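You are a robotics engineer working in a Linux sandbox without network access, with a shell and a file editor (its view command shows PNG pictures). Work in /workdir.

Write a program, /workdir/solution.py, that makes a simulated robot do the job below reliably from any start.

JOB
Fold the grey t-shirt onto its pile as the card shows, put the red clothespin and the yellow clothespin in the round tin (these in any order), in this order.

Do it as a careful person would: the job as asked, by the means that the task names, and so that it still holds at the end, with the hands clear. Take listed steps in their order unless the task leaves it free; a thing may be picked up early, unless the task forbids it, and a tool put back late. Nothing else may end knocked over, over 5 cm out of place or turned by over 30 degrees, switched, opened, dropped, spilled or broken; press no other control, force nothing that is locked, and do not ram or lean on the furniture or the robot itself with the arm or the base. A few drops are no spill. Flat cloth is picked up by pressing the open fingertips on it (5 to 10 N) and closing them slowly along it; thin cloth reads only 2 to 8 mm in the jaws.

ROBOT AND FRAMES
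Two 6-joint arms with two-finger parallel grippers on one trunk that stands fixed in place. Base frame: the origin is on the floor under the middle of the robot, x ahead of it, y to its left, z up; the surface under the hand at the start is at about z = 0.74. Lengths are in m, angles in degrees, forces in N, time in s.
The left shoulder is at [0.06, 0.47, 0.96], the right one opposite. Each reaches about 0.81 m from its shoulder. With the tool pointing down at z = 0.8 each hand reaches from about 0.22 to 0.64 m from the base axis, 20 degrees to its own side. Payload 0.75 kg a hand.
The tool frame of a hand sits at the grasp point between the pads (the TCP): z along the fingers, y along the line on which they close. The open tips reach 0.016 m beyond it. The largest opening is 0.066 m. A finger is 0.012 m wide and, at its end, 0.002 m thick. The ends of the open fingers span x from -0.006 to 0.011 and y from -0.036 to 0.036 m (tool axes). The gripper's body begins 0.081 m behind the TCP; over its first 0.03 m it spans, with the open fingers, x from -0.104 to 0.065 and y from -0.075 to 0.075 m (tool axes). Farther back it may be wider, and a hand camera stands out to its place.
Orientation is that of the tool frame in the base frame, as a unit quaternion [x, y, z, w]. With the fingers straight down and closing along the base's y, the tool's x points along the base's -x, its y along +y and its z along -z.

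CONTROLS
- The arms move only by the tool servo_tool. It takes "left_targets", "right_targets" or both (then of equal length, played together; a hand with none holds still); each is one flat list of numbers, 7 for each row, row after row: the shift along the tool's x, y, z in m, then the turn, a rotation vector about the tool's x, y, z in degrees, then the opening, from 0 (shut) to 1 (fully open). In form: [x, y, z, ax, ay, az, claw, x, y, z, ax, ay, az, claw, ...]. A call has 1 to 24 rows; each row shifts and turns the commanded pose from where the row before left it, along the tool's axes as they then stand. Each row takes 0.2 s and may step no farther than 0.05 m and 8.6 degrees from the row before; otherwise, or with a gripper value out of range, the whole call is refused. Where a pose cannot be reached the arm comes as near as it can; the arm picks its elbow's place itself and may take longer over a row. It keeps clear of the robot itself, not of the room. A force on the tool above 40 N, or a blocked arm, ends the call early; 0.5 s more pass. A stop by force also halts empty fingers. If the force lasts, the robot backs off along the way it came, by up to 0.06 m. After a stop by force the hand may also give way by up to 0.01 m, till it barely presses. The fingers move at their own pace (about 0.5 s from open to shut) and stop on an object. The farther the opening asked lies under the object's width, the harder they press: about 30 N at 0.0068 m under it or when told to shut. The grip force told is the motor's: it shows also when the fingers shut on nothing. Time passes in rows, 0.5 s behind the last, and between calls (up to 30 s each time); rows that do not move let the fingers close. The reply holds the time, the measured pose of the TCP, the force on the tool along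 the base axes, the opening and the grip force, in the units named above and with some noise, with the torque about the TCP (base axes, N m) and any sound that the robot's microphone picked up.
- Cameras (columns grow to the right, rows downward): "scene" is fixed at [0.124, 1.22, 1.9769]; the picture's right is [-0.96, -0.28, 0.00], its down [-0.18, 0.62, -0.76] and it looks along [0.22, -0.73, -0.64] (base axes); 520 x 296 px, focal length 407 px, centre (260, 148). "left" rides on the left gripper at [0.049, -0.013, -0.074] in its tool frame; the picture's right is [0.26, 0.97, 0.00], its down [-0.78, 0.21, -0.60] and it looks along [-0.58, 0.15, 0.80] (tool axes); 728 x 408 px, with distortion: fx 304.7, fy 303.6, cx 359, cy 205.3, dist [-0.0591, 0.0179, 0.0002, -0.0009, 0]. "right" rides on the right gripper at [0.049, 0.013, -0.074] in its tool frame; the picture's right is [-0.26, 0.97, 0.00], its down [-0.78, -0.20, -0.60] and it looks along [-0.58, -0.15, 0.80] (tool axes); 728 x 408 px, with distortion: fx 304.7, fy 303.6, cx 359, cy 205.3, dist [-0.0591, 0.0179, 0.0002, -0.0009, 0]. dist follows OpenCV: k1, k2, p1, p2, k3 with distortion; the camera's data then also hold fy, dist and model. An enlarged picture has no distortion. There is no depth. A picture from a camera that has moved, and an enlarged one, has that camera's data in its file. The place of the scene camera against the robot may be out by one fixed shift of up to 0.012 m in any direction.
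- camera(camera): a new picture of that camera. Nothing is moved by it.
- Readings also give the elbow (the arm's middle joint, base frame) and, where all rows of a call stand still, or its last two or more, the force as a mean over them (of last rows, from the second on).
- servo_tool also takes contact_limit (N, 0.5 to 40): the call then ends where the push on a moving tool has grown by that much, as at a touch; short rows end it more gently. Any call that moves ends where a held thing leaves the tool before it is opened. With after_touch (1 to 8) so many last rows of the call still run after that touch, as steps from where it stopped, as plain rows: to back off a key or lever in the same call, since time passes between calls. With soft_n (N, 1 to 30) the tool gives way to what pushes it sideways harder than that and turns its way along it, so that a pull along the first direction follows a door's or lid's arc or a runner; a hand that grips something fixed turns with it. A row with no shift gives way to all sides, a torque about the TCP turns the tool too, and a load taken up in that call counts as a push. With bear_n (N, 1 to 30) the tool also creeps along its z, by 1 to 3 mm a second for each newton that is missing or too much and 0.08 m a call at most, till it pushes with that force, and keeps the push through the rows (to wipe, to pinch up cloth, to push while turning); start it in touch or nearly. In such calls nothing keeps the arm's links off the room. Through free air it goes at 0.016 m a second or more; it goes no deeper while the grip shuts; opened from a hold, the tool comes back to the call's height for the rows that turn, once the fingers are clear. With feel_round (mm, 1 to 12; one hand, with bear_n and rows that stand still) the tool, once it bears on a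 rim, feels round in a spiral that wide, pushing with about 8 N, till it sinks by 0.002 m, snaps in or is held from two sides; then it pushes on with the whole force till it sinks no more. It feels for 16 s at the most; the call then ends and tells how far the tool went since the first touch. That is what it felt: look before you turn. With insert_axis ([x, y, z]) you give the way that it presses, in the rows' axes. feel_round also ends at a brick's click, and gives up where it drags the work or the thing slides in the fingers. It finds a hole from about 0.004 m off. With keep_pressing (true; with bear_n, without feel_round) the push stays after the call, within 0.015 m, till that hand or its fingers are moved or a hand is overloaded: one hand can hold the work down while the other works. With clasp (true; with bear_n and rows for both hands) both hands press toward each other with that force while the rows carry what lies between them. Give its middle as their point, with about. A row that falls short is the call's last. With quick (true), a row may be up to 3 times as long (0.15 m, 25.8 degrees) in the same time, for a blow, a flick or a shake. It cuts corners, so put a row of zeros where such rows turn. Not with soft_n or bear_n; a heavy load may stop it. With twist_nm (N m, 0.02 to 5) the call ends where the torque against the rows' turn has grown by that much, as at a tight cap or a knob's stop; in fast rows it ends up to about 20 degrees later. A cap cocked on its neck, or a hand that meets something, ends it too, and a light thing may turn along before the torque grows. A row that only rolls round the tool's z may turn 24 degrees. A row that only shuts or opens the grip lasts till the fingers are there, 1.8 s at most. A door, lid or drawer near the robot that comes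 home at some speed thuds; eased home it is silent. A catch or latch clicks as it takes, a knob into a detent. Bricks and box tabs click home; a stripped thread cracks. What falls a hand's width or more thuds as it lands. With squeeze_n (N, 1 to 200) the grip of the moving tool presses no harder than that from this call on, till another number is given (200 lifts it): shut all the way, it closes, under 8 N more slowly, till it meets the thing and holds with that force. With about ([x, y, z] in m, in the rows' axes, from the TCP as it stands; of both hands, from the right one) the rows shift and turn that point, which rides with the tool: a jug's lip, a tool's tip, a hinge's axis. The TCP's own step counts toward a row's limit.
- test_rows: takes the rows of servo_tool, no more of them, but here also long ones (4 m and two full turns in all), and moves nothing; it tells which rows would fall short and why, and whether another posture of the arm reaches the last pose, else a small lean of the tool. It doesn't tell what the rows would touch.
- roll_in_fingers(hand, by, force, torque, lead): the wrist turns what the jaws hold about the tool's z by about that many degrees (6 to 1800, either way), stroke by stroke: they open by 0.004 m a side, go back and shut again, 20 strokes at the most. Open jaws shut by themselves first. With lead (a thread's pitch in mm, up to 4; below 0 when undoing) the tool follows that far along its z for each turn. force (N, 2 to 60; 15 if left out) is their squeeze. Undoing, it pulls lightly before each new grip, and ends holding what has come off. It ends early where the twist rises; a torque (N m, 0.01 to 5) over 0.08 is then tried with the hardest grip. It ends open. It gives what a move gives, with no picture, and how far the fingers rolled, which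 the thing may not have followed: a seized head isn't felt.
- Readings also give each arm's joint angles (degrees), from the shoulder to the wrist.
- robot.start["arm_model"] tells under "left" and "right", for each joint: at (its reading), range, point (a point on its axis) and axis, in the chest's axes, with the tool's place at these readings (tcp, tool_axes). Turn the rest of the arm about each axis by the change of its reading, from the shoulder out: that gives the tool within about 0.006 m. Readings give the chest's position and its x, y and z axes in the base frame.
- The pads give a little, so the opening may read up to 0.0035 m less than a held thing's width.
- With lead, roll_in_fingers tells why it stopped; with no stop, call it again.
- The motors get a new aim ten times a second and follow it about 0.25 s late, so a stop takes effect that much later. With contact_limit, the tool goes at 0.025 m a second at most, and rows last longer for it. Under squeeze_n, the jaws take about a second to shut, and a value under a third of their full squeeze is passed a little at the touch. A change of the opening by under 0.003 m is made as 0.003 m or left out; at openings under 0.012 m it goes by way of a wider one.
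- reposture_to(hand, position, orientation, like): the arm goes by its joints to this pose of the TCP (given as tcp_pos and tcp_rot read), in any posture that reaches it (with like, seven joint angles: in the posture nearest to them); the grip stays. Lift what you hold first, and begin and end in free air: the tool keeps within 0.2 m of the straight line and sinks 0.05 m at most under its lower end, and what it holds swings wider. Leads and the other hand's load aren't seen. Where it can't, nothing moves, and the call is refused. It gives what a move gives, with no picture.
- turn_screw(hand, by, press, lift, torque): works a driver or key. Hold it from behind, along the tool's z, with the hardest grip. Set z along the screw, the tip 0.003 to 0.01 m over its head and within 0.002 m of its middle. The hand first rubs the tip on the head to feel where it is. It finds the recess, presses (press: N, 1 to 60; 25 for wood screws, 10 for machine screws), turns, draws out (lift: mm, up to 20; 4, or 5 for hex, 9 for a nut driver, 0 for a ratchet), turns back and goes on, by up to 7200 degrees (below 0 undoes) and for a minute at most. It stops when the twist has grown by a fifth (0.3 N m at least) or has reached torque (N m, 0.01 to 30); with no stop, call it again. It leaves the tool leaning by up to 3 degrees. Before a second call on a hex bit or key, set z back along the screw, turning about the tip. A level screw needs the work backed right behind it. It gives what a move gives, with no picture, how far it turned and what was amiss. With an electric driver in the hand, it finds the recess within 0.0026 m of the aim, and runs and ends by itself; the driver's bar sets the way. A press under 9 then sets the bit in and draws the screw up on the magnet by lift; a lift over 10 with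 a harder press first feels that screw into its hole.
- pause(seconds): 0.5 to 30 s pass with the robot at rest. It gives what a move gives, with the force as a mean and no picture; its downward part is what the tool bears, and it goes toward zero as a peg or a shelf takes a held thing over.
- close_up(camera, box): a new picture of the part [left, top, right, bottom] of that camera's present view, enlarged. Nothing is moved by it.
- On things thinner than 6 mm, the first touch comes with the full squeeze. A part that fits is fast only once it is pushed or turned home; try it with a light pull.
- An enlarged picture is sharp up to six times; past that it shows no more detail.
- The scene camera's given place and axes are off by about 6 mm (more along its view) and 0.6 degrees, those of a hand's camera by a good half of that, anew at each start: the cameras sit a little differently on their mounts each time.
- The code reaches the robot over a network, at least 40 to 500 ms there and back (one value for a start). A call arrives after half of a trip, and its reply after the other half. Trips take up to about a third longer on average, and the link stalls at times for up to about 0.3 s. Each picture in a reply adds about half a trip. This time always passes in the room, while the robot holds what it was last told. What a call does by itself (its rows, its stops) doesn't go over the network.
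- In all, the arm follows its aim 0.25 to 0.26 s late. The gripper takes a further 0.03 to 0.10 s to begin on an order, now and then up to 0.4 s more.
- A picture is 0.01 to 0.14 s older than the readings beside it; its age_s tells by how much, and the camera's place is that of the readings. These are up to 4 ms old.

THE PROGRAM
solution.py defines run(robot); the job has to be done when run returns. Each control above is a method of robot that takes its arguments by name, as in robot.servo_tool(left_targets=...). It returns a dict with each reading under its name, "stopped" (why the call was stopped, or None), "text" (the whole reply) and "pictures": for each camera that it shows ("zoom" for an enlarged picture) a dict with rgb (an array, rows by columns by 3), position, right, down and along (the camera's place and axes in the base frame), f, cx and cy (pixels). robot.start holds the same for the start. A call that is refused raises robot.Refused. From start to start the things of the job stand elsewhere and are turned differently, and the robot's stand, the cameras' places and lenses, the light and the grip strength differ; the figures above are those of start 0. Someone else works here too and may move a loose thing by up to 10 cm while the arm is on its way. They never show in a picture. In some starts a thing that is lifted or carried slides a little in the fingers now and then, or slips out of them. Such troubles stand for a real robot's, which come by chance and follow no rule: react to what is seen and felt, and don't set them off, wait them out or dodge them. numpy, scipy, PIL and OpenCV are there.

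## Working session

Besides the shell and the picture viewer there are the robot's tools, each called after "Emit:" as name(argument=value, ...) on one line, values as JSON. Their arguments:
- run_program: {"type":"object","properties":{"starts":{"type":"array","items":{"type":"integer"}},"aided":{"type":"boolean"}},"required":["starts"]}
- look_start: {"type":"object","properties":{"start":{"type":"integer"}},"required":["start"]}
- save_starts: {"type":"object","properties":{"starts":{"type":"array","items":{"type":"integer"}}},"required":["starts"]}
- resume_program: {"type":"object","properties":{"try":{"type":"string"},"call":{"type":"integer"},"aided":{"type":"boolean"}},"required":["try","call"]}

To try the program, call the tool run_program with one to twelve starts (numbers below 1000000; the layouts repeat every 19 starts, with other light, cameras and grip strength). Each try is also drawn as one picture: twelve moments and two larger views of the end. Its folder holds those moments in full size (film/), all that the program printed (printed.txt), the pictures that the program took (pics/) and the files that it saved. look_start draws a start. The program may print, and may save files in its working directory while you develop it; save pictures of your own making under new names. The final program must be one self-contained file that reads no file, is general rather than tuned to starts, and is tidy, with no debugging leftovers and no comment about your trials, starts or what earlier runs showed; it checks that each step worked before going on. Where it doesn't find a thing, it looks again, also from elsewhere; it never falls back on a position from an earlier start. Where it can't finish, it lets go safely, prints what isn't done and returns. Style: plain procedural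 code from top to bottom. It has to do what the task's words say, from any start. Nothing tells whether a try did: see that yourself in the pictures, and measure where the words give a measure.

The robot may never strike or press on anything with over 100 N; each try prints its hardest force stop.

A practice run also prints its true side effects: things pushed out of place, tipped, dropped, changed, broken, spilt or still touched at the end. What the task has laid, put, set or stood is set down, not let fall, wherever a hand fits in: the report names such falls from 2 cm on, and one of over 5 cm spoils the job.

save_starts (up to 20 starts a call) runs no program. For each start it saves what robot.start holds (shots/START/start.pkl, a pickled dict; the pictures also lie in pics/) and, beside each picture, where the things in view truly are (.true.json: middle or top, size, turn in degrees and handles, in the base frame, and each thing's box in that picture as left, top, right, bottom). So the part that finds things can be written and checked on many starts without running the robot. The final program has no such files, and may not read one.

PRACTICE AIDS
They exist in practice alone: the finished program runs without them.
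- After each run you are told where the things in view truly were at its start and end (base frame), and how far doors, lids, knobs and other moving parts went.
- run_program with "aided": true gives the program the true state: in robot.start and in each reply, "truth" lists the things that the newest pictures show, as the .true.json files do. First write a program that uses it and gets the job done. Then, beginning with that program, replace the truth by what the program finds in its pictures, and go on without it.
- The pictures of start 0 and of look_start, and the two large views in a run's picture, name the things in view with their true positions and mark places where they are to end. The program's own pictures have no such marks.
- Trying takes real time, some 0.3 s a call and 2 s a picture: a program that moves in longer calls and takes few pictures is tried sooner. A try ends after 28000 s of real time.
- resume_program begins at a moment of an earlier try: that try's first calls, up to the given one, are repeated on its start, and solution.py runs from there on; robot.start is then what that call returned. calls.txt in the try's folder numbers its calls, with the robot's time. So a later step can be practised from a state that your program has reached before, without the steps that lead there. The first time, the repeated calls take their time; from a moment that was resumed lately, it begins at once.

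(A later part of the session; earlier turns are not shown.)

```bash
cd /workdir && for k in 0 1 2 3 4 6 7 8 11 14 15 18; do echo "=== $k"; grep -E "> |fit |near fold|lay " runs/010_start$k/notes.txt | grep -v "> bring" | cut -c1-150; done | head -330
```

```text
=== 0
#30 t=28 real=75 > clear_work_area
#63 t=94 real=171 > fold_shirt
#66 t=98 real=179 fit 82 [0.128  0.4042] gap 0.0458 edge 0.73 print 0.0006
#66 t=98 real=179 > open_out
#66 t=98 real=179 > take_corner
#68 t=112 real=331 > take_tail
#79 t=140 real=866 lay (0.52, (0.24, 0.31)) True apart 0.507 [(0.0029, [2.6, -2.4, 4.1]), (0.0029, [0.8, 2.2, 4.2])]
#82 t=147 real=998 fit 33 [ 0.1551 -0.0893] gap 0.019 edge 0.74 print 0.0006
#85 t=160 real=1270 > take_tail
#96 t=190 real=1635 lay (0.52, (0.24, 0.31)) True apart 0.511 [(0.0041, [2.1, -1.3, 5.6]), (0.0038, [1.9, 3.7, 2.0])]
#99 t=195 real=1699 fit 63 [ 0.2076 -0.1889] gap 0.0241 edge 0.62 print 0.0021
#102 t=204 real=1814 > take_tail
#114 t=238 real=2351 lay (0.52, (0.24, 0.31)) True apart 0.510 [(0.0032, [1.8, -2.9, 4.1]), (0.0035, [2.0, 2.9, 4.5])]
#117 t=242 real=2443 fit 36 [ 0.1539 -0.0952] gap 0.0167 edge 0.71 print 0.0001
#120 t=257 real=2709 > take_tail
#131 t=290 real=3005 lay (np.float64(0.49400000000000005), (0.24, 0.31)) True apart 0.481 [(0.0032, [2.4, -2.4, 4.0]), (0.0035, [2.0, 2.7, 4.4])]
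#134 t=295 real=3060 fit 63 [ 0.1676 -0.1889] gap 0.0235 edge 0.5 print 0.0011
#141 t=316 real=3235 fit 70 [ 0.1813 -0.2121] gap 0.0223 edge 0.56 print 0.001
#141 t=316 real=3235 > open_out
#141 t=316 real=3235 > take_corner
#144 t=332 real=3321 > take_tail
#156 t=362 real=3559 lay (0.52, (0.24, 0.31)) True apart 0.509 [(0.0041, [3.0, -1.7, 5.0]), (0.0032, [1.0, 0.8, 4.2])]
#159 t=369 real=3630 fit 63 [ 0.2236 -0.1929] gap 0.0251 edge 0.65 print 0.0013
#162 t=384 real=3769 > take_tail
#173 t=417 real=4255 lay (0.52, (0.24, 0.31)) True apart 0.509 [(0.0032, [2.3, -2.0, 4.7]), (0.0035, [1.3, 2.8, 4.9])]
#176 t=422 real=4408 fit 33 [ 0.1511 -0.0693] gap 0.0193 edge 0.74 print 0.0005
#179 t=436 real=4760 > take_tail
=== 1
#30 t=26 real=69 > clear_work_area
#76 t=129 real=227 > fold_shirt
#79 t=132 real=236 fit 114 [ 0.1935 -0.3501] gap 0.0501 edge 0.73 print 0.0007
#79 t=132 real=236 > open_out
#79 t=132 real=236 > take_corner
#90 t=160 real=544 > take_tail
#101 t=188 real=1025 lay (0.52, (0.24, 0.31)) True apart 0.506 [(0.0029, [2.6, -4.3, 3.8]), (0.0036, [3.0, 8.0, 1.9])]
#105 t=197 real=1186 fit 33 [ 0.0431 -0.1493] gap 0.0064 edge 0.5 print 0.004
#111 t=214 real=1479 lay (0.29327143483543494, (0.27, 0.385)) True apart 0.282 [(0.0036, [2.3, -3.1, 4.5]), (0.0036, [0.9, 4.2, 4.3])]
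#115 t=220 real=1519 fit 72 [ 0.1569 -0.0987] gap 0.0222 edge 0.48 print 0.0
#115 t=220 real=1519 > open_out
#115 t=220 real=1519 > take_corner
#118 t=236 real=1650 > take_tail
#129 t=260 real=2007 lay (np.float64(0.5100000000000001), (0.24, 0.31)) True apart 0.504 [(0.0031, [3.0, -1.9, 5.1]), (0.0024, [3.3, 4.6, 0.7])]
#132 t=267 real=2100 fit 63 [ 0.1116 -0.1289] gap 0.0049 edge 0.42 print 0.0
#138 t=290 real=2392 lay (0.40446247324026113, (0.27, 0.385)) True apart 0.397 [(0.005, [2.7, -1.8, 3.9]), (0.0022, [1.5, 3.0, 4.2])]
#143 t=298 real=2423 fit 108 [ 0.3631 -0.1187] gap 0.0154 edge 0.62 print 0.0
#143 t=298 real=2423 > open_out
#143 t=298 real=2423 > take_corner
#145 t=306 real=2473 > take_tail
#157 t=330 real=2749 lay (np.float64(0.514), (0.24, 0.31)) True apart 0.503 [(0.0041, [2.5, -2.2, 4.8]), (0.0024, [2.5, 3.3, 4.2])]
#160 t=335 real=2795 fit 57 [ 0.1427 -0.2009] gap 0.0203 edge 0.6 print 0.0
#163 t=350 real=2939 > take_tail
#174 t=377 real=3189 lay (0.52, (0.24, 0.31)) True apart 0.509 [(0.0043, [1.7, -1.8, 4.1]), (0.0038, [3.3, 4.6, 0.0])]
#177 t=383 real=3243 fit 63 [ 0.1796 -0.2089] gap 0.0239 edge 0.55 print 0.0038
#180 t=397 real=3400 > take_tail
#192 t=425 real=3686 lay (0.52, (0.24, 0.31)) True apart 0.508 [(0.0024, [1.7, -1.2, 4.8]), (0.0031, [3.6, 3.6, 2.6])]
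#195 t=430 real=3730 fit 36 [ 0.1699 -0.0912] gap 0.0189 edge 0.73 print 0.0001
#198 t=444 real=3873 > take_tail
#209 t=476 real=4501 lay (0.52, (0.24, 0.31)) True apart 0.507 [(0.0043, [2.0, -2.1, 5.3]), (0.0034, [1.9, 4.2, 2.6])]
#212 t=481 real=4625 fit 63 [ 0.2116 -0.1849] gap 0.0242 edge 0.63 print 0.0012
=== 2
#30 t=32 real=85 > clear_work_area
#84 t=151 real=263 > fold_shirt
#87 t=155 real=271 fit 72 [ 0.2449 -0.5627] gap 0.0431 edge 0.74 print 0.0007
#87 t=155 real=271 > open_out
#87 t=155 real=271 > take_corner
#98 t=188 real=634 > take_tail
#109 t=214 real=1107 lay (0.52, (0.24, 0.31)) True apart 0.515 [(0.0042, [0.2, -1.4, 4.5]), (0.0033, [4.7, 5.8, 0.3])]
#113 t=223 real=1253 fit 33 [ 0.1391 -0.1333] gap 0.0194 edge 0.7 print 0.0007
#116 t=239 real=1459 > take_tail
#128 t=272 real=1900 lay (0.52, (0.24, 0.31)) True apart 0.514 [(0.003, [0.9, -1.0, 4.1]), (0.0042, [4.1, 4.3, 0.9])]
#131 t=277 real=1969 fit 63 [ 0.2076 -0.1969] gap 0.0246 edge 0.62 print 0.0021
#134 t=288 real=2109 > take_tail
#146 t=323 real=2540 lay (0.52, (0.24, 0.31)) True apart 0.509 [(0.0034, [1.8, -2.1, 4.3]), (0.0045, [2.1, 2.9, 3.2])]
#149 t=328 real=2589 fit 39 [ 0.1653 -0.1007] gap 0.0156 edge 0.73 print 0.0002
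#152 t=338 real=2685 > take_tail
#164 t=374 real=2998 lay (0.52, (0.24, 0.31)) True apart 0.509 [(0.0025, [3.4, -1.8, 4.1]), (0.0033, [1.9, 1.5, 4.7])]
#167 t=379 real=3058 fit 63 [ 0.2316 -0.2009] gap 0.0243 edge 0.67 print 0.0013
#175 t=398 real=3219 fit 70 [ 0.2613 -0.1961] gap 0.0295 edge 0.71 print 0.0013
#175 t=398 real=3219 > open_out
#175 t=398 real=3219 > take_corner
#178 t=411 real=3262 > take_tail
#190 t=443 real=3689 lay (0.52, (0.24, 0.31)) True apart 0.508 [(0.004, [1.2, -0.4, 5.7]), (0.0022, [1.6, 1.5, 5.3])]
#193 t=450 real=3756 fit 63 [ 0.2276 -0.2089] gap 0.0234 edge 0.67 print 0.0026
#196 t=461 real=3835 > take_tail
#207 t=489 real=4108 lay (0.52, (0.24, 0.31)) True apart 0.505 [(0.0036, [1.9, -2.6, 4.1]), (0.0036, [1.7, 4.6, 4.2])]
#210 t=494 real=4346 fit 33 [ 0.1431 -0.0933] gap 0.0177 edge 0.74 print 0.0007
#213 t=509 real=4798 > take_tail
=== 3
#30 t=29 real=82 > clear_work_area
#74 t=129 real=232 > fold_shirt
#77 t=133 real=240 fit 104 [ 0.1756 -0.4032] gap 0.0495 edge 0.74 print 0.0007
#77 t=133 real=240 > open_out
#77 t=133 real=240 > take_corner
#87 t=166 real=660 > take_tail
#98 t=195 real=1183 lay (0.52, (0.24, 0.31)) True apart 0.507 [(0.0032, [1.8, -3.5, 5.4]), (0.0043, [1.9, 3.0, 4.3])]
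#101 t=202 real=1297 fit 33 [ 0.0711 -0.1293] gap 0.0038 edge 0.54 print 0.0052
#106 t=223 real=1633 lay (0.3234596720020368, (0.27, 0.385)) True apart 0.312 [(0.0046, [1.4, -2.8, 4.6]), (0.0041, [1.9, 4.4, 3.0])]
#110 t=231 real=1677 fit 70 [ 0.1613 -0.0921] gap 0.0239 edge 0.49 print 0.0
#110 t=231 real=1677 > open_out
#110 t=231 real=1677 > take_corner
#113 t=246 real=1799 > take_tail
#124 t=272 real=2135 lay (0.52, (0.24, 0.31)) True apart 0.510 [(0.0046, [0.8, -2.6, 4.3]), (0.003, [1.9, 2.8, 3.4])]
#127 t=280 real=2221 fit 27 [ 0.0511 -0.0524] gap 0.0182 edge 0.64 print 0.0
#130 t=294 real=2401 > take_tail
#142 t=327 real=2742 lay (0.52, (0.24, 0.31)) True apart 0.512 [(0.0027, [2.4, -0.9, 6.3]), (0.0049, [1.1, 1.1, 4.1])]
#145 t=332 real=2786 fit 42 [ 0.1531 -0.1019] gap 0.003 edge 0.65 print 0.0018
#150 t=353 real=2966 lay (0.42638387567709823, (0.27, 0.385)) True apart 0.414 [(0.0041, [2.2, -2.6, 4.1]), (0.0027, [1.2, 3.5, 4.3])]
#155 t=361 real=2997 fit 90 [ 0.352 -0.138] gap 0.0256 edge 0.69 print 0.0
#155 t=361 real=2997 > open_out
#155 t=361 real=2997 > take_corner
#158 t=378 real=3107 > take_tail
#169 t=403 real=3322 lay (0.52, (0.24, 0.31)) True apart 0.507 [(0.0035, [1.6, -2.7, 4.2]), (0.0035, [1.2, 3.8, 4.2])]
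#173 t=411 real=3399 fit 30 [ 0.0488 -0.091 ] gap 0.0205 edge 0.64 print 0.0
#176 t=425 real=3513 > take_tail
#188 t=454 real=3778 lay (0.52, (0.24, 0.31)) True apart 0.513 [(0.0027, [2.2, -0.4, 4.2]), (0.0022, [1.9, 2.8, 1.9])]
#191 t=458 real=3820 fit 42 [ 0.1571 -0.1059] gap 0.0027 edge 0.66 print 0.0008
#196 t=475 real=3994 lay (0.42853210110791723, (0.27, 0.385)) True apart 0.418 [(0.003, [2.1, -1.8, 5.2]), (0.0019, [0.3, 2.6, 4.2])]
#201 t=484 real=4018 fit 70 [ 0.1773 -0.0761] gap 0.0217 edge 0.47 print 0.0
#201 t=484 real=4018 > open_out
#201 t=484 real=4018 > take_corner
#205 t=496 real=4061 > take_tail
#216 t=521 real=4658 lay (0.52, (0.24, 0.31)) True apart 0.507 [(0.003, [1.5, -2.7, 4.5]), (0.0035, [1.0, 2.8, 3.7])]
=== 4
#30 t=32 real=86 > clear_work_area
#75 t=143 real=263 > fold_shirt
#78 t=147 real=270 fit 102 [0.1758 0.395 ] gap 0.0507 edge 0.74 print 0.0007
#78 t=147 real=270 > open_out
#78 t=147 real=270 > take_corner
#87 t=185 real=725 > take_tail
#98 t=211 real=1201 lay (0.52, (0.24, 0.31)) True apart 0.503 [(0.0031, [2.1, -5.3, 3.1]), (0.0031, [2.3, 4.4, 3.8])]
#101 t=218 real=1307 fit 33 [ 0.0591 -0.2293] gap 0.0049 edge 0.46 print 0.0031
#105 t=226 real=1344 fit 70 [ 0.1773 -0.3641] gap 0.0235 edge 0.55 print 0.0038
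#105 t=226 real=1344 > open_out
#105 t=226 real=1344 > take_corner
#109 t=237 real=1393 > take_tail
#120 t=264 real=1783 lay (0.52, (0.24, 0.31)) True apart 0.513 [(0.0027, [1.8, -1.9, 4.2]), (0.0031, [2.7, 1.8, 4.6])]
#124 t=272 real=1885 fit 27 [ 0.0191 -0.1844] gap 0.0097 edge 0.44 print 0.0032
#128 t=280 real=1921 fit 70 [ 0.1493 -0.3521] gap 0.0244 edge 0.47 print 0.0032
#128 t=280 real=1921 > open_out
#128 t=280 real=1921 > take_corner
#131 t=292 real=1992 > take_tail
#144 t=320 real=2389 lay (0.52, (0.24, 0.31)) True apart 0.509 [(0.0031, [3.6, -3.8, 1.2]), (0.0031, [2.1, 1.6, 4.3])]
#148 t=328 real=2489 fit 30 [ 0.0568 -0.159 ] gap 0.0046 edge 0.51 print 0.0032
#153 t=346 real=2722 lay (0.3286647379235957, (0.27, 0.385)) True apart 0.318 [(0.0037, [2.0, -2.7, 4.9]), (0.0031, [2.4, 2.4, 4.1])]
#157 t=354 real=2755 fit 82 [ 0.192  -0.1598] gap 0.0194 edge 0.53 print 0.0
#157 t=354 real=2755 > open_out
#157 t=354 real=2755 > take_corner
#160 t=371 real=2870 > take_tail
#171 t=402 real=3201 lay (np.float64(0.49600000000000005), (0.24, 0.31)) True apart 0.481 [(0.0048, [2.5, -4.3, 3.4]), (0.0031, [4.0, 5.9, -0.7])]
#175 t=411 real=3274 fit 60 [ 0.173  -0.2312] gap 0.003 edge 0.52 print 0.0051
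#181 t=431 real=3454 lay (0.4254731962948974, (0.27, 0.385)) True apart 0.413 [(0.0027, [1.9, -2.7, 4.2]), (0.0031, [1.5, 0.9, 4.5])]
#185 t=438 real=3476 fit 100 [ 0.4159 -0.2305] gap 0.0053 edge 0.84 print 0.0
#185 t=438 real=3476 > turn_over, face up False
#191 t=458 real=3598 lay (0.426, (0.27, 0.385)) True apart 0.414 [(0.0034, [1.0, -3.2, 4.8]), (0.0031, [2.1, 1.8, 4.5])]
#198 t=467 real=3627 fit 94 [ 0.368  -0.2614] gap 0.0036 edge 0.79 print 0.0005
#198 t=467 real=3627 > turn_over, face up True
#204 t=492 real=3814 lay (0.426, (0.27, 0.385)) True apart 0.415 [(0.0034, [2.0, -2.1, 5.1]), (0.0031, [1.1, 2.1, 4.7])]
#211 t=501 real=3840 fit 90 [ 0.348 -0.258] gap 0.0041 edge 0.77 print 0.0
#211 t=501 real=3840 > near_fold
#211 t=501 real=3840 near fold [-0.0833 -0.0733] 0.001764115082824771
#211 t=501 real=3840 > fold_far_side
#221 t=524 real=3979 > fold_hem
#221 t=524 real=3979 > box_of
#234 t=546 real=4124 > put_on_pile
#234 t=546 real=4124 > box_of
=== 6
#30 t=32 real=87 > clear_work_area
#63 t=98 real=180 > fold_shirt
#66 t=102 real=186 fit 70 [ 0.1773 -0.4641] gap 0.0312 edge 0.7 print 0.0007
#66 t=102 real=186 > open_out
#66 t=102 real=186 > take_corner
#75 t=133 real=484 > take_tail
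#86 t=162 real=1024 lay (0.52, (0.24, 0.31)) True apart 0.506 [(0.0035, [1.9, -3.5, 4.6]), (0.0074, [1.8, 4.4, 1.8])]
#89 t=170 real=1152 fit 36 [ 0.0619 -0.1592] gap 0.0033 edge 0.5 print 0.0031
#94 t=191 real=1488 lay (0.308515471295281, (0.27, 0.385)) True apart 0.297 [(0.0043, [1.9, -3.5, 4.1]), (0.0062, [1.0, 3.6, 3.9])]
#98 t=198 real=1532 fit 70 [ 0.1573 -0.1041] gap 0.0236 edge 0.51 print 0.0
#98 t=198 real=1532 > open_out
#98 t=198 real=1532 > take_corner
#102 t=215 real=1656 > take_tail
#113 t=240 real=2024 lay (0.52, (0.24, 0.31)) True apart 0.495 [(0.0039, [2.7, -9.2, 3.6]), (0.007, [2.1, 10.6, 3.6])]
#116 t=248 real=2148 fit 27 [ 0.0231 -0.0884] gap 0.0178 edge 0.57 print 0.0
#119 t=258 real=2294 > take_tail
#130 t=290 real=2715 lay (0.52, (0.24, 0.31)) True apart 0.511 [(0.0035, [0.8, 0.9, 4.0]), (0.0031, [1.7, 1.7, 5.0])]
#133 t=295 real=2770 fit 48 [ 0.1781 -0.1109] gap 0.0036 edge 0.65 print 0.0
#138 t=317 real=2988 lay (0.41325575287234245, (0.27, 0.385)) True apart 0.400 [(0.0031, [3.0, -2.4, 4.6]), (0.0027, [0.5, 2.2, 3.8])]
#142 t=324 real=3012 fit 90 [ 0.396 -0.146] gap 0.004 edge 0.88 print 0.0054
#142 t=324 real=3012 > turn_over, face up True
#148 t=348 real=3193 lay (0.442, (0.27, 0.385)) True apart 0.434 [(0.0031, [1.6, -2.1, 4.7]), (0.0031, [0.7, 2.5, 3.7])]
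#154 t=356 real=3221 fit 94 [ 0.372  -0.1774] gap 0.0045 edge 0.8 print 0.0
#154 t=356 real=3221 > near_fold
#154 t=356 real=3221 near fold [-0.1062 -0.0772] 0.0027846691863483083
#154 t=356 real=3221 > fold_far_side
#164 t=383 real=3390 > fold_hem
#164 t=383 real=3390 > box_of
#178 t=414 real=3583 > put_on_pile
#178 t=414 real=3583 > box_of
#205 t=473 real=3900 > put_in_tin
#218 t=497 real=3940 > is_in_tin
#220 t=499 real=3944 > put_in_tin
#233 t=524 real=3984 > is_in_tin
=== 7
#30 t=29 real=77 > clear_work_area
#102 t=188 real=344 > fold_shirt
#105 t=191 real=354 fit 110 [ 0.1987 -0.2721] gap 0.0498 edge 0.72 print 0.0007
#105 t=191 real=354 > open_out
#105 t=191 real=354 > take_corner
#114 t=225 real=686 > take_tail
#125 t=255 real=1455 lay (0.52, (0.24, 0.31)) True apart 0.514 [(0.0036, [2.4, -1.0, 4.5]), (0.0023, [1.7, 2.2, 3.7])]
#128 t=262 real=1537 fit 42 [ 0.1811 -0.0979] gap 0.0037 edge 0.7 print 0.0057
#133 t=283 real=1810 lay (0.4310081007761175, (0.27, 0.385)) True apart 0.420 [(0.0029, [1.7, -1.0, 4.0]), (0.0022, [1.2, 1.4, 4.0])]
#137 t=290 real=1839 fit 102 [ 0.4238 -0.141 ] gap 0.004 edge 0.87 print 0.0
#137 t=290 real=1839 > turn_over, face up False
#143 t=313 real=2087 lay (0.426, (0.27, 0.385)) True apart 0.418 [(0.003, [1.6, -0.7, 4.6]), (0.0029, [1.3, 2.0, 4.3])]
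#149 t=321 real=2116 fit 92 [ 0.368  -0.1699] gap 0.0028 edge 0.82 print 0.0013
#149 t=321 real=2116 > turn_over, face up True
#155 t=345 real=2341 lay (0.426, (0.27, 0.385)) True apart 0.417 [(0.0029, [1.6, -1.5, 4.3]), (0.003, [1.3, 1.4, 4.5])]
#162 t=354 real=2374 fit 92 [ 0.364  -0.1699] gap 0.0038 edge 0.81 print 0.0
#162 t=354 real=2374 > near_fold
#162 t=354 real=2374 near fold [-0.0992 -0.0797] 0.0011418953173816329
#162 t=354 real=2374 > fold_far_side
#173 t=387 real=2588 > fold_hem
#173 t=387 real=2588 > box_of
#186 t=414 real=2837 > put_on_pile
#186 t=414 real=2837 > box_of
#216 t=487 real=3342 > put_in_tin
#229 t=514 real=3378 > is_in_tin
#231 t=520 real=3384 > put_in_tin
#245 t=551 real=3433 > is_in_tin
=== 8
#30 t=32 real=76 > clear_work_area
#79 t=147 real=253 > fold_shirt
#82 t=149 real=259 fit 70 [ 0.1533 -0.5001] gap 0.0188 edge 0.51 print 0.0007
#82 t=149 real=259 > open_out
#82 t=149 real=259 > take_corner
#93 t=183 real=591 > take_tail
#104 t=209 real=1032 lay (0.52, (0.24, 0.31)) True apart 0.515 [(0.0038, [1.5, -2.3, 3.1]), (0.0038, [1.6, 3.5, 3.9])]
#108 t=217 real=1196 fit 30 [ 0.0408 -0.123 ] gap 0.0032 edge 0.5 print 0.004
#113 t=235 real=1481 lay (0.30127884616488226, (0.27, 0.385)) True apart 0.296 [(0.0038, [2.1, -2.4, 4.2]), (0.0035, [2.1, 2.9, 3.6])]
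#117 t=242 real=1524 fit 78 [ 0.1722 -0.129 ] gap 0.0285 edge 0.51 print 0.0
#117 t=242 real=1524 > open_out
#117 t=242 real=1524 > take_corner
#120 t=257 real=1626 > take_tail
#131 t=282 real=1945 lay (0.52, (0.24, 0.31)) True apart 0.516 [(0.0041, [1.5, -1.2, 4.7]), (0.0019, [2.5, 1.7, 4.0])]
#135 t=290 real=2055 fit 48 [ 0.1701 -0.1149] gap 0.0046 edge 0.63 print 0.0053
#140 t=307 real=2260 lay (0.44914309311887995, (0.27, 0.385)) True apart 0.443 [(0.0032, [1.8, -2.7, 3.8]), (0.0019, [0.9, 3.3, 4.4])]
#144 t=314 real=2294 fit 100 [ 0.4199 -0.1585] gap 0.0074 edge 0.85 print 0.0
#144 t=314 real=2294 > turn_over, face up False
#151 t=335 real=2465 lay (0.442, (0.27, 0.385)) True apart 0.437 [(0.0035, [2.2, -3.4, 4.3]), (0.0032, [1.8, 3.0, 3.3])]
#158 t=344 real=2500 fit 94 [ 0.368  -0.1774] gap 0.0054 edge 0.77 print 0.0013
#158 t=344 real=2500 > turn_over, face up True
#164 t=364 real=2659 lay (0.442, (0.27, 0.385)) True apart 0.434 [(0.003, [1.8, -1.7, 5.3]), (0.003, [1.1, 1.6, 4.5])]
#171 t=373 real=2690 fit 94 [ 0.368  -0.1654] gap 0.0061 edge 0.77 print 0.0
#171 t=373 real=2690 > near_fold
#171 t=373 real=2690 near fold [-0.099  -0.0714] 0.0021743052163959754
#171 t=373 real=2690 > fold_far_side
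#181 t=396 real=2814 > fold_hem
#181 t=396 real=2814 > box_of
#194 t=418 real=2965 > put_on_pile
#194 t=418 real=2965 > box_of
#227 t=497 real=3325 > put_in_tin
#260 t=556 real=3407 > is_in_tin
#262 t=558 real=3411 > put_in_tin
#291 t=613 real=3482 > is_in_tin
=== 11
#30 t=31 real=86 > clear_work_area
#65 t=115 real=206 > fold_shirt
#68 t=119 real=214 fit 110 [0.2067 0.2839] gap 0.0505 edge 0.75 print 0.0007
#68 t=119 real=214 > open_out
#68 t=119 real=214 > take_corner
#77 t=154 real=712 > take_tail
#88 t=179 real=1184 lay (0.52, (0.24, 0.31)) True apart 0.519 [(0.0034, [3.5, -4.6, 2.0]), (0.0036, [4.2, 5.7, 2.3])]
#91 t=186 real=1299 fit 39 [ 0.1213 -0.1647] gap 0.0046 edge 0.56 print 0.0046
#96 t=203 real=1560 lay (0.3273919969690494, (0.27, 0.385)) True apart 0.322 [(0.0032, [2.5, -3.3, 4.3]), (0.0032, [2.6, 4.0, 6.6])]
#100 t=211 real=1604 fit 70 [ 0.1973 -0.0961] gap 0.0272 edge 0.52 print 0.0
#100 t=211 real=1604 > open_out
#100 t=211 real=1604 > take_corner
#103 t=223 real=1669 > take_tail
#114 t=253 real=2117 lay (np.float64(0.48600000000000004), (0.24, 0.31)) True apart 0.457 [(0.0029, [3.8, -11.3, 3.1]), (0.0036, [2.6, 11.5, 3.5])]
#118 t=262 real=2223 fit 27 [ 0.0911 -0.0764] gap 0.0264 edge 0.73 print 0.0012
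#121 t=277 real=2410 > take_tail
#134 t=307 real=2822 lay (0.52, (0.24, 0.31)) True apart 0.507 [(0.0029, [2.9, -1.2, 4.5]), (0.0036, [2.7, 3.7, 2.9])]
#137 t=312 real=2925 fit 42 [ 0.1691 -0.0899] gap 0.0034 edge 0.62 print 0.0
#141 t=320 real=2956 fit 70 [ 0.2333 -0.1481] gap 0.0318 edge 0.66 print 0.0
#141 t=320 real=2956 > open_out
#141 t=320 real=2956 > take_corner
#144 t=335 real=3043 > take_tail
#155 t=362 real=3327 lay (0.52, (0.24, 0.31)) True apart 0.510 [(0.0048, [3.8, -1.0, 4.4]), (0.0032, [3.3, 3.0, 1.3])]
#158 t=369 real=3392 fit 42 [ 0.1771 -0.0899] gap 0.0039 edge 0.64 print 0.0
#162 t=376 real=3417 fit 70 [ 0.2413 -0.1481] gap 0.0311 edge 0.67 print 0.0
#162 t=376 real=3417 > open_out
#162 t=376 real=3417 > take_corner
#165 t=416 real=3482 > take_tail
#178 t=443 real=3728 lay (0.52, (0.24, 0.31)) True apart 0.509 [(0.0022, [1.8, -1.5, 4.9]), (0.0029, [2.3, 1.2, 4.2])]
#181 t=450 real=3796 fit 42 [ 0.1971 -0.1059] gap 0.0041 edge 0.68 print 0.0
#185 t=457 real=3818 fit 70 [ 0.2693 -0.1601] gap 0.0316 edge 0.72 print 0.0
#185 t=457 real=3818 > open_out
#185 t=457 real=3818 > take_corner
#188 t=474 real=3916 > take_tail
#199 t=500 real=4365 lay (0.52, (0.24, 0.31)) True apart 0.514 [(0.004, [4.6, -2.5, 1.3]), (0.0032, [5.5, 5.5, -2.3])]
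#202 t=508 real=4540 fit 42 [ 0.1731 -0.0939] gap 0.0033 edge 0.64 print 0.0
#206 t=515 real=4576 fit 70 [ 0.2413 -0.1521] gap 0.0312 edge 0.67 print 0.0
#206 t=515 real=4576 > open_out
#206 t=515 real=4576 > take_corner
#210 t=528 real=4683 > take_tail
    snap("hang", (p[0], p[1], (p[2] + TABLE) / 2), 0.42 if len(held) > 1 else 0.28)
=== 14
#30 t=28 real=75 > clear_work_area
#64 t=103 real=184 > fold_shirt
#67 t=106 real=193 fit 70 [ 0.1893 -0.5001] gap 0.0339 edge 0.72 print 0.0007
#67 t=106 real=193 > open_out
#67 t=106 real=193 > take_corner
#78 t=135 real=467 > take_tail
#90 t=162 real=927 lay (0.52, (0.24, 0.31)) True apart 0.508 [(0.0028, [1.9, -4.7, 3.3]), (0.004, [6.2, 9.6, -2.1])]
#94 t=170 real=1071 fit 30 [ 0.0368 -0.151 ] gap 0.008 edge 0.49 print 0.0028
#99 t=192 real=1530 lay (0.2759689514130744, (0.27, 0.385)) True apart 0.265 [(0.0053, [1.1, -1.9, 4.3]), (0.0037, [1.6, 2.7, 4.4])]
#104 t=200 real=1570 fit 72 [ 0.1809 -0.1347] gap 0.0226 edge 0.58 print 0.0
#104 t=200 real=1570 > open_out
#104 t=200 real=1570 > take_corner
#107 t=211 real=1633 > take_tail
#118 t=241 real=2041 lay (0.52, (0.24, 0.31)) True apart 0.512 [(0.0031, [2.3, -2.5, 3.0]), (0.004, [2.4, 5.6, 1.6])]
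#121 t=248 real=2123 fit 27 [ 0.0551 -0.0484] gap 0.0191 edge 0.61 print 0.0
#124 t=258 real=2237 > take_tail
#136 t=291 real=2598 lay (0.52, (0.24, 0.31)) True apart 0.514 [(0.0034, [3.0, -2.1, 3.5]), (0.0043, [3.9, 4.8, 1.4])]
#139 t=296 real=2644 fit 42 [ 0.1331 -0.1179] gap 0.0044 edge 0.59 print 0.0008
#144 t=317 real=2870 lay (0.39349398294957005, (0.27, 0.385)) True apart 0.385 [(0.0031, [1.9, -2.3, 5.2]), (0.0034, [2.0, 2.2, 3.9])]
#149 t=326 real=2901 fit 90 [ 0.36 -0.15] gap 0.0234 edge 0.72 print 0.0
#149 t=326 real=2901 > open_out
#149 t=326 real=2901 > take_corner
#152 t=341 real=2977 > take_tail
```

```bash
cd /workdir && cat dev/seq.py dev/big2.py; ls runs/010_start7 | head -80
```

```text
"""seq.py run starts [w] [first] [count]: all 'see' charts of runs, one row a start"""
import sys; sys.path.insert(0,'/workdir/dev')
from sheet import *
run,ks=sys.argv[1],sys.argv[2].split(','); w=int(sys.argv[3]) if len(sys.argv)>3 else 240
a=int(sys.argv[4]) if len(sys.argv)>4 else 1; n=int(sys.argv[5]) if len(sys.argv)>5 else 8
ims=[]
for k in ks:
    fs=sorted(glob.glob(f'/workdir/runs/{run}_start{k}/*_see.pkl'))
    for i in range(a,a+n):
        im=tile(run,k,'see',i,box=(.17,.75,-.34,.38))
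        if i<len(fs): cv2.putText(im,'#'+os.path.basename(fs[i])[:3],(3,40),0,0.7,(0,0,255),2)
        ims.append(im)
mont(ims,'/workdir/v/a.png',int(sys.argv[6]) if len(sys.argv)>6 else n,w)
import sys; sys.path.insert(0,'/workdir/dev')
from big import *
box=eval(sys.argv[1]); res=float(sys.argv[2]); cols=int(sys.argv[3]); ims=[]
for a in sys.argv[4:]:
    r,k,t,*n=a.split(':'); V=load(r,k,t,int(n[0]) if n else 0)
    if V is None: continue
    b=box
    if len(box)==1:
        sh=find_shirt(V); m=GRID[sh['mask']].mean(0) if t!='pile' else S['pile']['middle']; b=(m[0]-box[0],m[0]+box[0],m[1]-box[0],m[1]+box[0])
    im=fine(V,b,res=res,z=TABLE+(.004 if t!='pile' else .055))
    tt=[t for t in S.get('truth',[]) if t['name']=='grey t-shirt']
    if tt and 'own_corners' in tt[0]:
        for p,col in zip(tt[0]['own_corners']+[tt[0]['neck']],[(255,0,0),(0,0,255),(0,200,255),(255,120,0),(0,255,0)]): cv2.circle(im,(int((b[3]-p[1])/res),int((b[1]-p[0])/res)),4,col[::-1],-1)
    cv2.putText(im,a,(40,30),0,.6,(0,0,255),2); ims.append(im)
mont(ims,'/workdir/v/a.png',cols,ims[0].shape[1])
030_see.pkl
105_see.pkl
112_see.pkl
117_hang.jpg
119_see.pkl
122_hang.jpg
124_hang.jpg
128_see.pkl
132_hang.jpg
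137_see.pkl
142_hang.jpg
144_release.jpg
148_see.pkl
149_flat.jpg
154_hang.jpg
156_release.jpg
161_see.pkl
162_flat.jpg
167_release.jpg
172_see.pkl
173_flat.jpg
177_hang.jpg
179_see.pkl
181_release.jpg
185_see.pkl
186_flat.jpg
191_hang.jpg
196_release.jpg
204_pile.pkl
205_pile.jpg
calls.txt
film
film.png
log.pkl
notes.txt
pics
printed.txt
solution.py
```

```bash
cd /workdir && python dev/seq.py 010 0,1,2,3,4,6,7,8,11,14,15,18 300 2 2 6 2>&1 | tail -5
```

```text
(no output)
```

```bash
cd /workdir && python dev/seq.py 010 0,1,2,3,4,6,7,8,11,14,15,18 330 3 2 6
```

```text
(no output)
```

View /workdir/v/a.png

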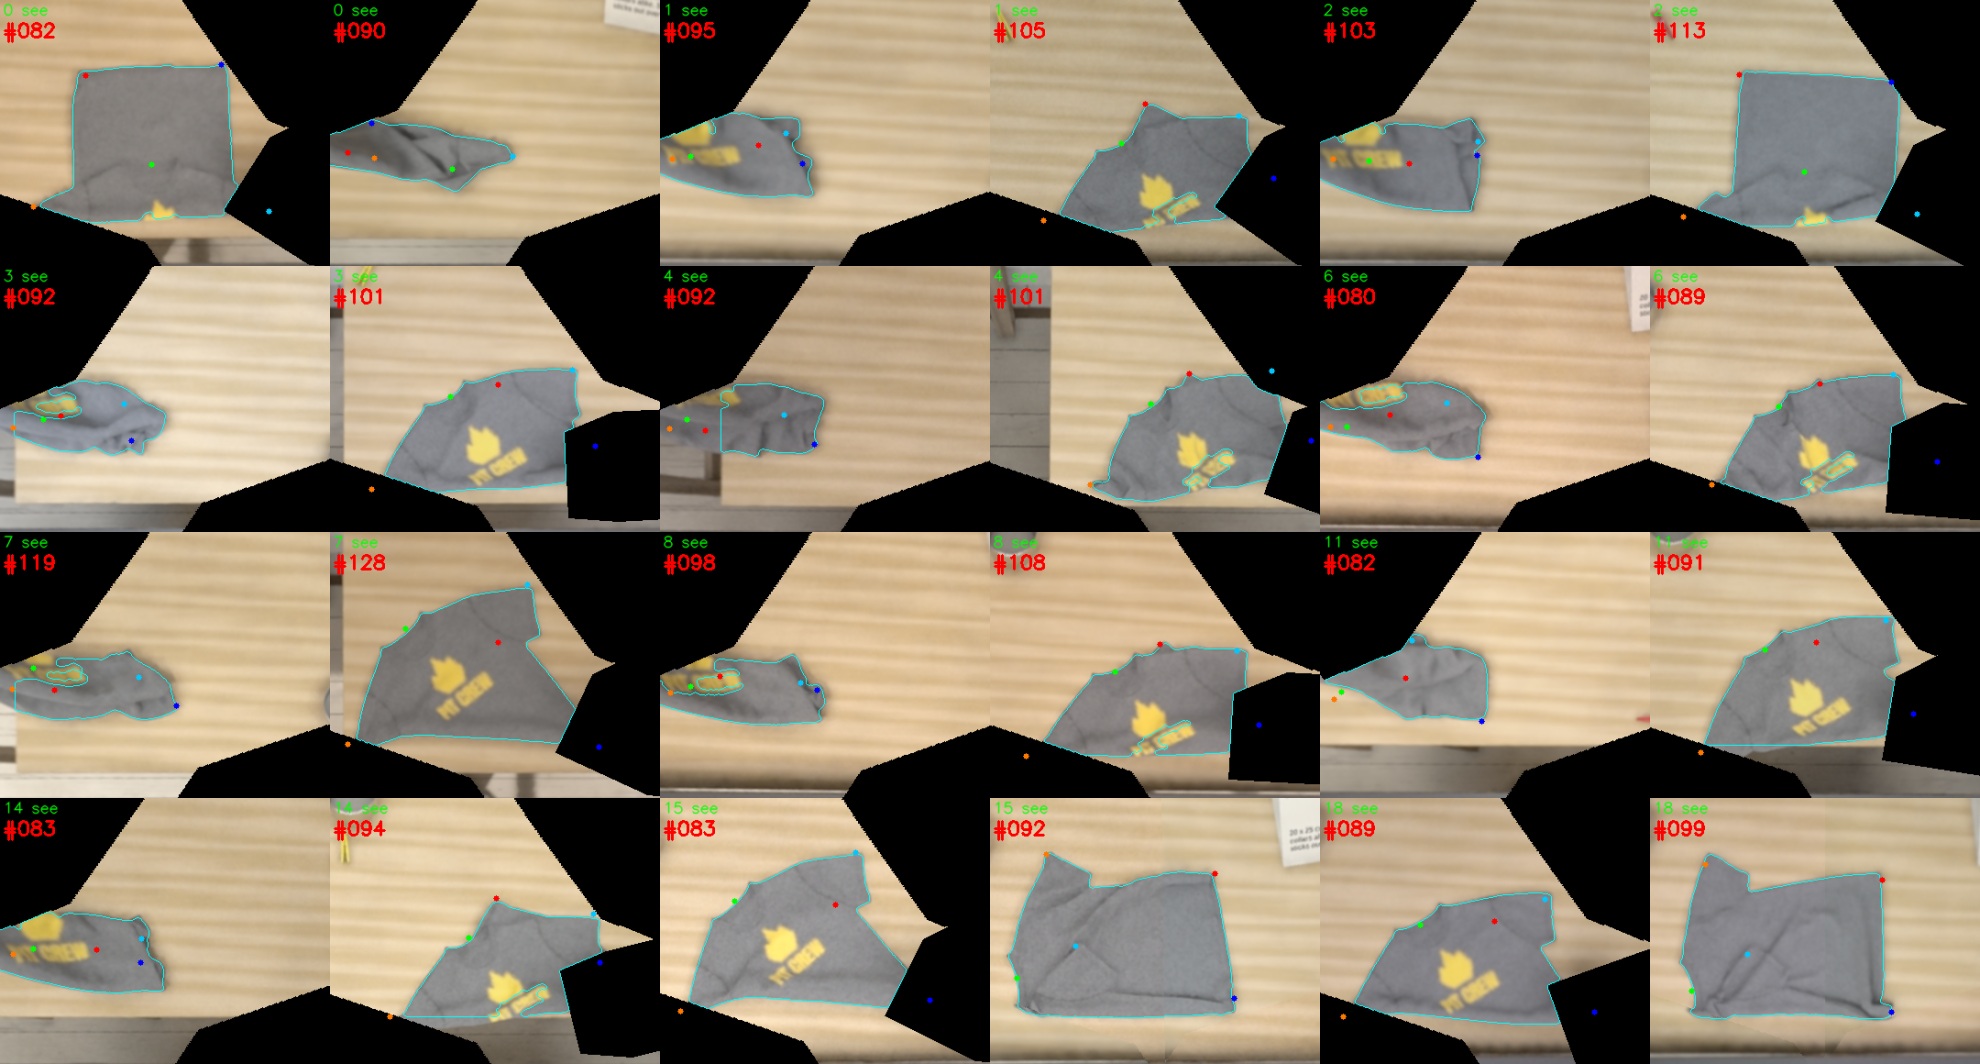

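```bash
cd /workdir && for k in 4 6 7 8 15 18; do echo $k $(ls runs/010_start$k | grep see.pkl | tr '\n' ' '); done; grep -E "> |fit |near fold|lay " runs/010_start15/notes.txt runs/010_start18/notes.txt | grep -v "> bring" | cut -d: -f2- | cut -c1-130; cat dev/sheet.py | head -60
```

```text
4 030_see.pkl 078_see.pkl 085_see.pkl 092_see.pkl 101_see.pkl 105_see.pkl 114_see.pkl 124_see.pkl 128_see.pkl 136_see.pkl 148_see.pkl 157_see.pkl 165_see.pkl 175_see.pkl 185_see.pkl 197_see.pkl 210_see.pkl 220_see.pkl 227_see.pkl 233_see.pkl
6 030_see.pkl 066_see.pkl 073_see.pkl 080_see.pkl 089_see.pkl 098_see.pkl 107_see.pkl 116_see.pkl 124_see.pkl 133_see.pkl 142_see.pkl 153_see.pkl 163_see.pkl 171_see.pkl 177_see.pkl
7 030_see.pkl 105_see.pkl 112_see.pkl 119_see.pkl 128_see.pkl 137_see.pkl 148_see.pkl 161_see.pkl 172_see.pkl 179_see.pkl 185_see.pkl
8 030_see.pkl 082_see.pkl 089_see.pkl 098_see.pkl 108_see.pkl 117_see.pkl 125_see.pkl 135_see.pkl 144_see.pkl 157_see.pkl 170_see.pkl 180_see.pkl 187_see.pkl 193_see.pkl
15 030_see.pkl 067_see.pkl 074_see.pkl 083_see.pkl 092_see.pkl 104_see.pkl 117_see.pkl 130_see.pkl 143_see.pkl 157_see.pkl 170_see.pkl 183_see.pkl 196_see.pkl 205_see.pkl 216_see.pkl 225_see.pkl
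18 030_see.pkl 072_see.pkl 079_see.pkl 089_see.pkl 099_see.pkl 110_see.pkl 124_see.pkl 135_see.pkl 144_see.pkl 150_see.pkl
#30 t=38 real=83 > clear_work_area
#64 t=113 real=189 > fold_shirt
#67 t=117 real=198 fit 70 [ 0.1813 -0.4041] gap 0.0352 edge 0.76 print 0.0007
#67 t=117 real=198 > open_out
#67 t=117 real=198 > take_corner
#69 t=133 real=338 > take_tail
#80 t=166 real=858 lay (0.52, (0.24, 0.31)) True apart 0.514 [(0.0031, [2.2, -0.6, 5.1]), (0.0022, [3.4, 4.3, -0.2])]
#83 t=174 real=967 fit 42 [ 0.1771 -0.1019] gap 0.0042 edge 0.69 print 0.0052
#88 t=197 real=1315 lay (0.4311965217904926, (0.27, 0.385)) True apart 0.425 [(0.0034, [2.0, -1.6, 4.4]), (0.0022, [1.9, 2.5, 4.5]
#92 t=204 real=1347 fit 100 [ 0.4239 -0.1385] gap 0.0042 edge 0.86 print 0.0
#92 t=204 real=1347 > turn_over, face up False
#98 t=230 real=1576 lay (0.426, (0.27, 0.385)) True apart 0.418 [(0.0034, [2.6, -1.0, 5.4]), (0.0031, [1.4, 2.4, 4.5])]
#105 t=240 real=1620 fit 90 [ 0.348 -0.162] gap 0.0038 edge 0.77 print 0.0012
#105 t=240 real=1620 > turn_over, face up True
#111 t=267 real=1892 lay (0.426, (0.27, 0.385)) True apart 0.422 [(0.0031, [1.5, -1.2, 4.5]), (0.0031, [0.7, 1.7, 4.0])]
#118 t=276 real=1938 fit 96 [ 0.372  -0.1687] gap 0.007 edge 0.77 print 0.0
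#118 t=276 real=1938 > near_fold
#118 t=276 real=1938 near fold [-0.1047 -0.0684] 0.0056579598382956175
#118 t=276 real=1938 > turn_over, face up False
#124 t=303 real=2186 lay (0.426, (0.27, 0.385)) True apart 0.420 [(0.0034, [1.6, -2.6, 3.7]), (0.0031, [1.3, 1.8, 5.0])]
#131 t=313 real=2230 fit 96 [ 0.36   -0.1647] gap 0.0064 edge 0.72 print 0.001
#131 t=313 real=2230 > turn_over, face up True
#137 t=341 real=2482 lay (0.426, (0.27, 0.385)) True apart 0.420 [(0.0031, [3.2, -1.5, 4.0]), (0.0031, [1.9, 1.9, 4.2])]
#144 t=351 real=2523 fit 100 [ 0.3759 -0.1705] gap 0.0085 edge 0.73 print 0.0002
#144 t=351 real=2523 > turn_over, face up True
#151 t=379 real=2742 lay (0.426, (0.27, 0.385)) True apart 0.418 [(0.0037, [1.4, -1.2, 3.8]), (0.0031, [1.5, 3.4, 4.2])]
#158 t=389 real=2775 fit 100 [ 0.3719 -0.1665] gap 0.007 edge 0.72 print 0.0012
#158 t=389 real=2775 > turn_over, face up True
#164 t=416 real=2977 lay (0.426, (0.27, 0.385)) True apart 0.425 [(0.0034, [2.7, -2.1, 4.0]), (0.0031, [2.0, 1.5, 4.5])]
#171 t=425 real=3017 fit 106 [ 0.3874 -0.1771] gap 0.0125 edge 0.69 print 0.0003
#171 t=425 real=3017 > turn_over, face up True
#177 t=447 real=3178 lay (0.426, (0.27, 0.385)) True apart 0.422 [(0.0025, [2.2, -0.4, 4.5]), (0.0025, [2.5, 1.8, 4.9])]
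#184 t=457 real=3208 fit 106 [ 0.3834 -0.1611] gap 0.0103 edge 0.67 print 0.0
#184 t=457 real=3208 > turn_over, face up False
#190 t=484 real=3401 lay (0.426, (0.27, 0.385)) True apart 0.425 [(0.0025, [2.7, -0.4, 4.0]), (0.0031, [1.7, 2.4, 4.2])]
#197 t=494 real=3438 fit 106 [ 0.3794 -0.1771] gap 0.0171 edge 0.64 print 0.0004
#197 t=494 real=3438 > open_out
#197 t=494 real=3438 > take_corner
#200 t=512 real=3514 > take_tail
#211 t=544 real=3762 lay (0.52, (0.24, 0.31)) True apart 0.516 [(0.0043, [1.5, 0.2, 3.5]), (0.0047, [1.6, 2.6, 4.0])]
#216 t=554 real=3850 fit 57 [ 0.1507 -0.2169] gap 0.0159 edge 0.53 print 0.0
#220 t=572 real=4018 > take_tail
#231 t=608 real=4832 lay (np.float64(0.5000000000000001), (0.24, 0.31)) True apart 0.493 [(0.0028, [1.9, -1.4, 5.9]), (0.0034, [2.
#30 t=36 real=87 > clear_work_area
#69 t=119 real=204 > fold_shirt
#72 t=123 real=213 fit 70 [ 0.1573 -0.4041] gap 0.0487 edge 0.74 print 0.0006
#72 t=123 real=213 > open_out
#72 t=123 real=213 > take_corner
#74 t=134 real=292 > take_tail
#86 t=163 real=869 lay (0.52, (0.24, 0.31)) True apart 0.518 [(0.0029, [2.9, -1.9, 4.4]), (0.0042, [-2.5, -1.9, 3.7])]
#89 t=170 real=1009 fit 33 [ 0.0911 -0.0973] gap 0.0046 edge 0.58 print 0.0055
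#94 t=188 real=1328 lay (0.3610791014553456, (0.27, 0.385)) True apart 0.357 [(0.0027, [1.5, -1.8, 3.4]), (0.0042, [2.7, 2.2, 4.3]
#99 t=197 real=1372 fit 100 [ 0.4199 -0.1465] gap 0.0073 edge 0.88 print 0.0
#99 t=197 real=1372 > turn_over, face up False
#105 t=222 real=1617 lay (0.442, (0.27, 0.385)) True apart 0.432 [(0.0042, [2.4, -1.6, 3.8]), (0.0029, [2.1, 2.7, 4.1])]
#111 t=230 real=1664 fit 90 [ 0.368 -0.166] gap 0.0016 edge 0.84 print 0.0012
#111 t=230 real=1664 > turn_over, face up True
#118 t=256 real=1930 lay (0.442, (0.27, 0.385)) True apart 0.433 [(0.0032, [2.5, -3.3, 3.9]), (0.0038, [3.2, 2.3, 3.8])]
#125 t=265 real=1978 fit 92 [ 0.376  -0.1699] gap 0.0028 edge 0.84 print 0.0
#125 t=265 real=1978 > near_fold
#125 t=265 real=1978 near fold [-0.1051 -0.0917] 0.0013389267252593177
#125 t=265 real=1978 > fold_far_side
#136 t=293 real=2193 > fold_hem
#136 t=293 real=2193 > box_of
#151 t=328 real=2485 > put_on_pile
#151 t=328 real=2485 > box_of
#178 t=394 real=3030 > put_in_tin
#191 t=421 real=3068 > is_in_tin
#193 t=425 real=3075 > put_in_tin
#206 t=451 real=3113 > is_in_tin
"""sheet.py run tags starts : charts of kept views"""
exec(open('/workdir/dev/ld.py').read())
def load(run,k,tag,n=0):
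    fs=sorted(glob.glob(f'/workdir/runs/{run}_start{k}/*_{tag}.pkl'))
    if len(fs)<=n: return None
    V,s=pickle.load(open(fs[n],'rb')); S.clear(); S.update(s)
    for v in V: v.setdefault('other',(vec(0,0,5),np.eye(3)))
    return V
def tile(run,k,tag,n=0,box=(.14,.74,-.36,.40),gain=1.6):
    V=load(run,k,tag,n)
    if V is None: return np.zeros((int((box[1]-box[0])/CELL),int((box[3]-box[2])/CELL),3),np.uint8)
    sh=find_shirt(V); c=merged([chart(v,TABLE+.004) for v in V]); im=np.ascontiguousarray(255*(c['rgb']/255)**(1/gain)*c['seen'][...,None])
    if sh: draw(im,outline(sh['mask']),(0,255,255))
    t=[t for t in S.get('truth',[]) if t['name']=='grey t-shirt']
    if t and 'own_corners' in t[0]:
        for p,col in zip(t[0]['own_corners']+[t[0]['neck']],[(255,0,0),(0,0,255),(0,200,255),(255,120,0),(0,255,0)]): dot(im,p[:2],col)
    return show(im,f'{k} {tag}',box)
if __name__=='__main__':
    run,tags,ks=sys.argv[1],sys.argv[2].split(','),sys.argv[3].split(',')
    w=int(sys.argv[4]) if len(sys.argv)>4 else 380
    mont([tile(run,k,t) for k in ks for t in tags],'/workdir/v/a.png',len(tags) if len(tags)>2 else 4,w)
```

```bash
cd /workdir && python dev/big2.py "(0.22,0.70,-0.27,0.37)" 0.0013 4 010:7:see:5 010:7:see:6 010:7:see:7 010:7:see:8 010:18:see:4 010:18:see:5 010:18:see:6 010:18:see:7 010:8:see:8 010:8:see:9 010:8:see:10 010:8:see:11
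```

```text
(no output)
```

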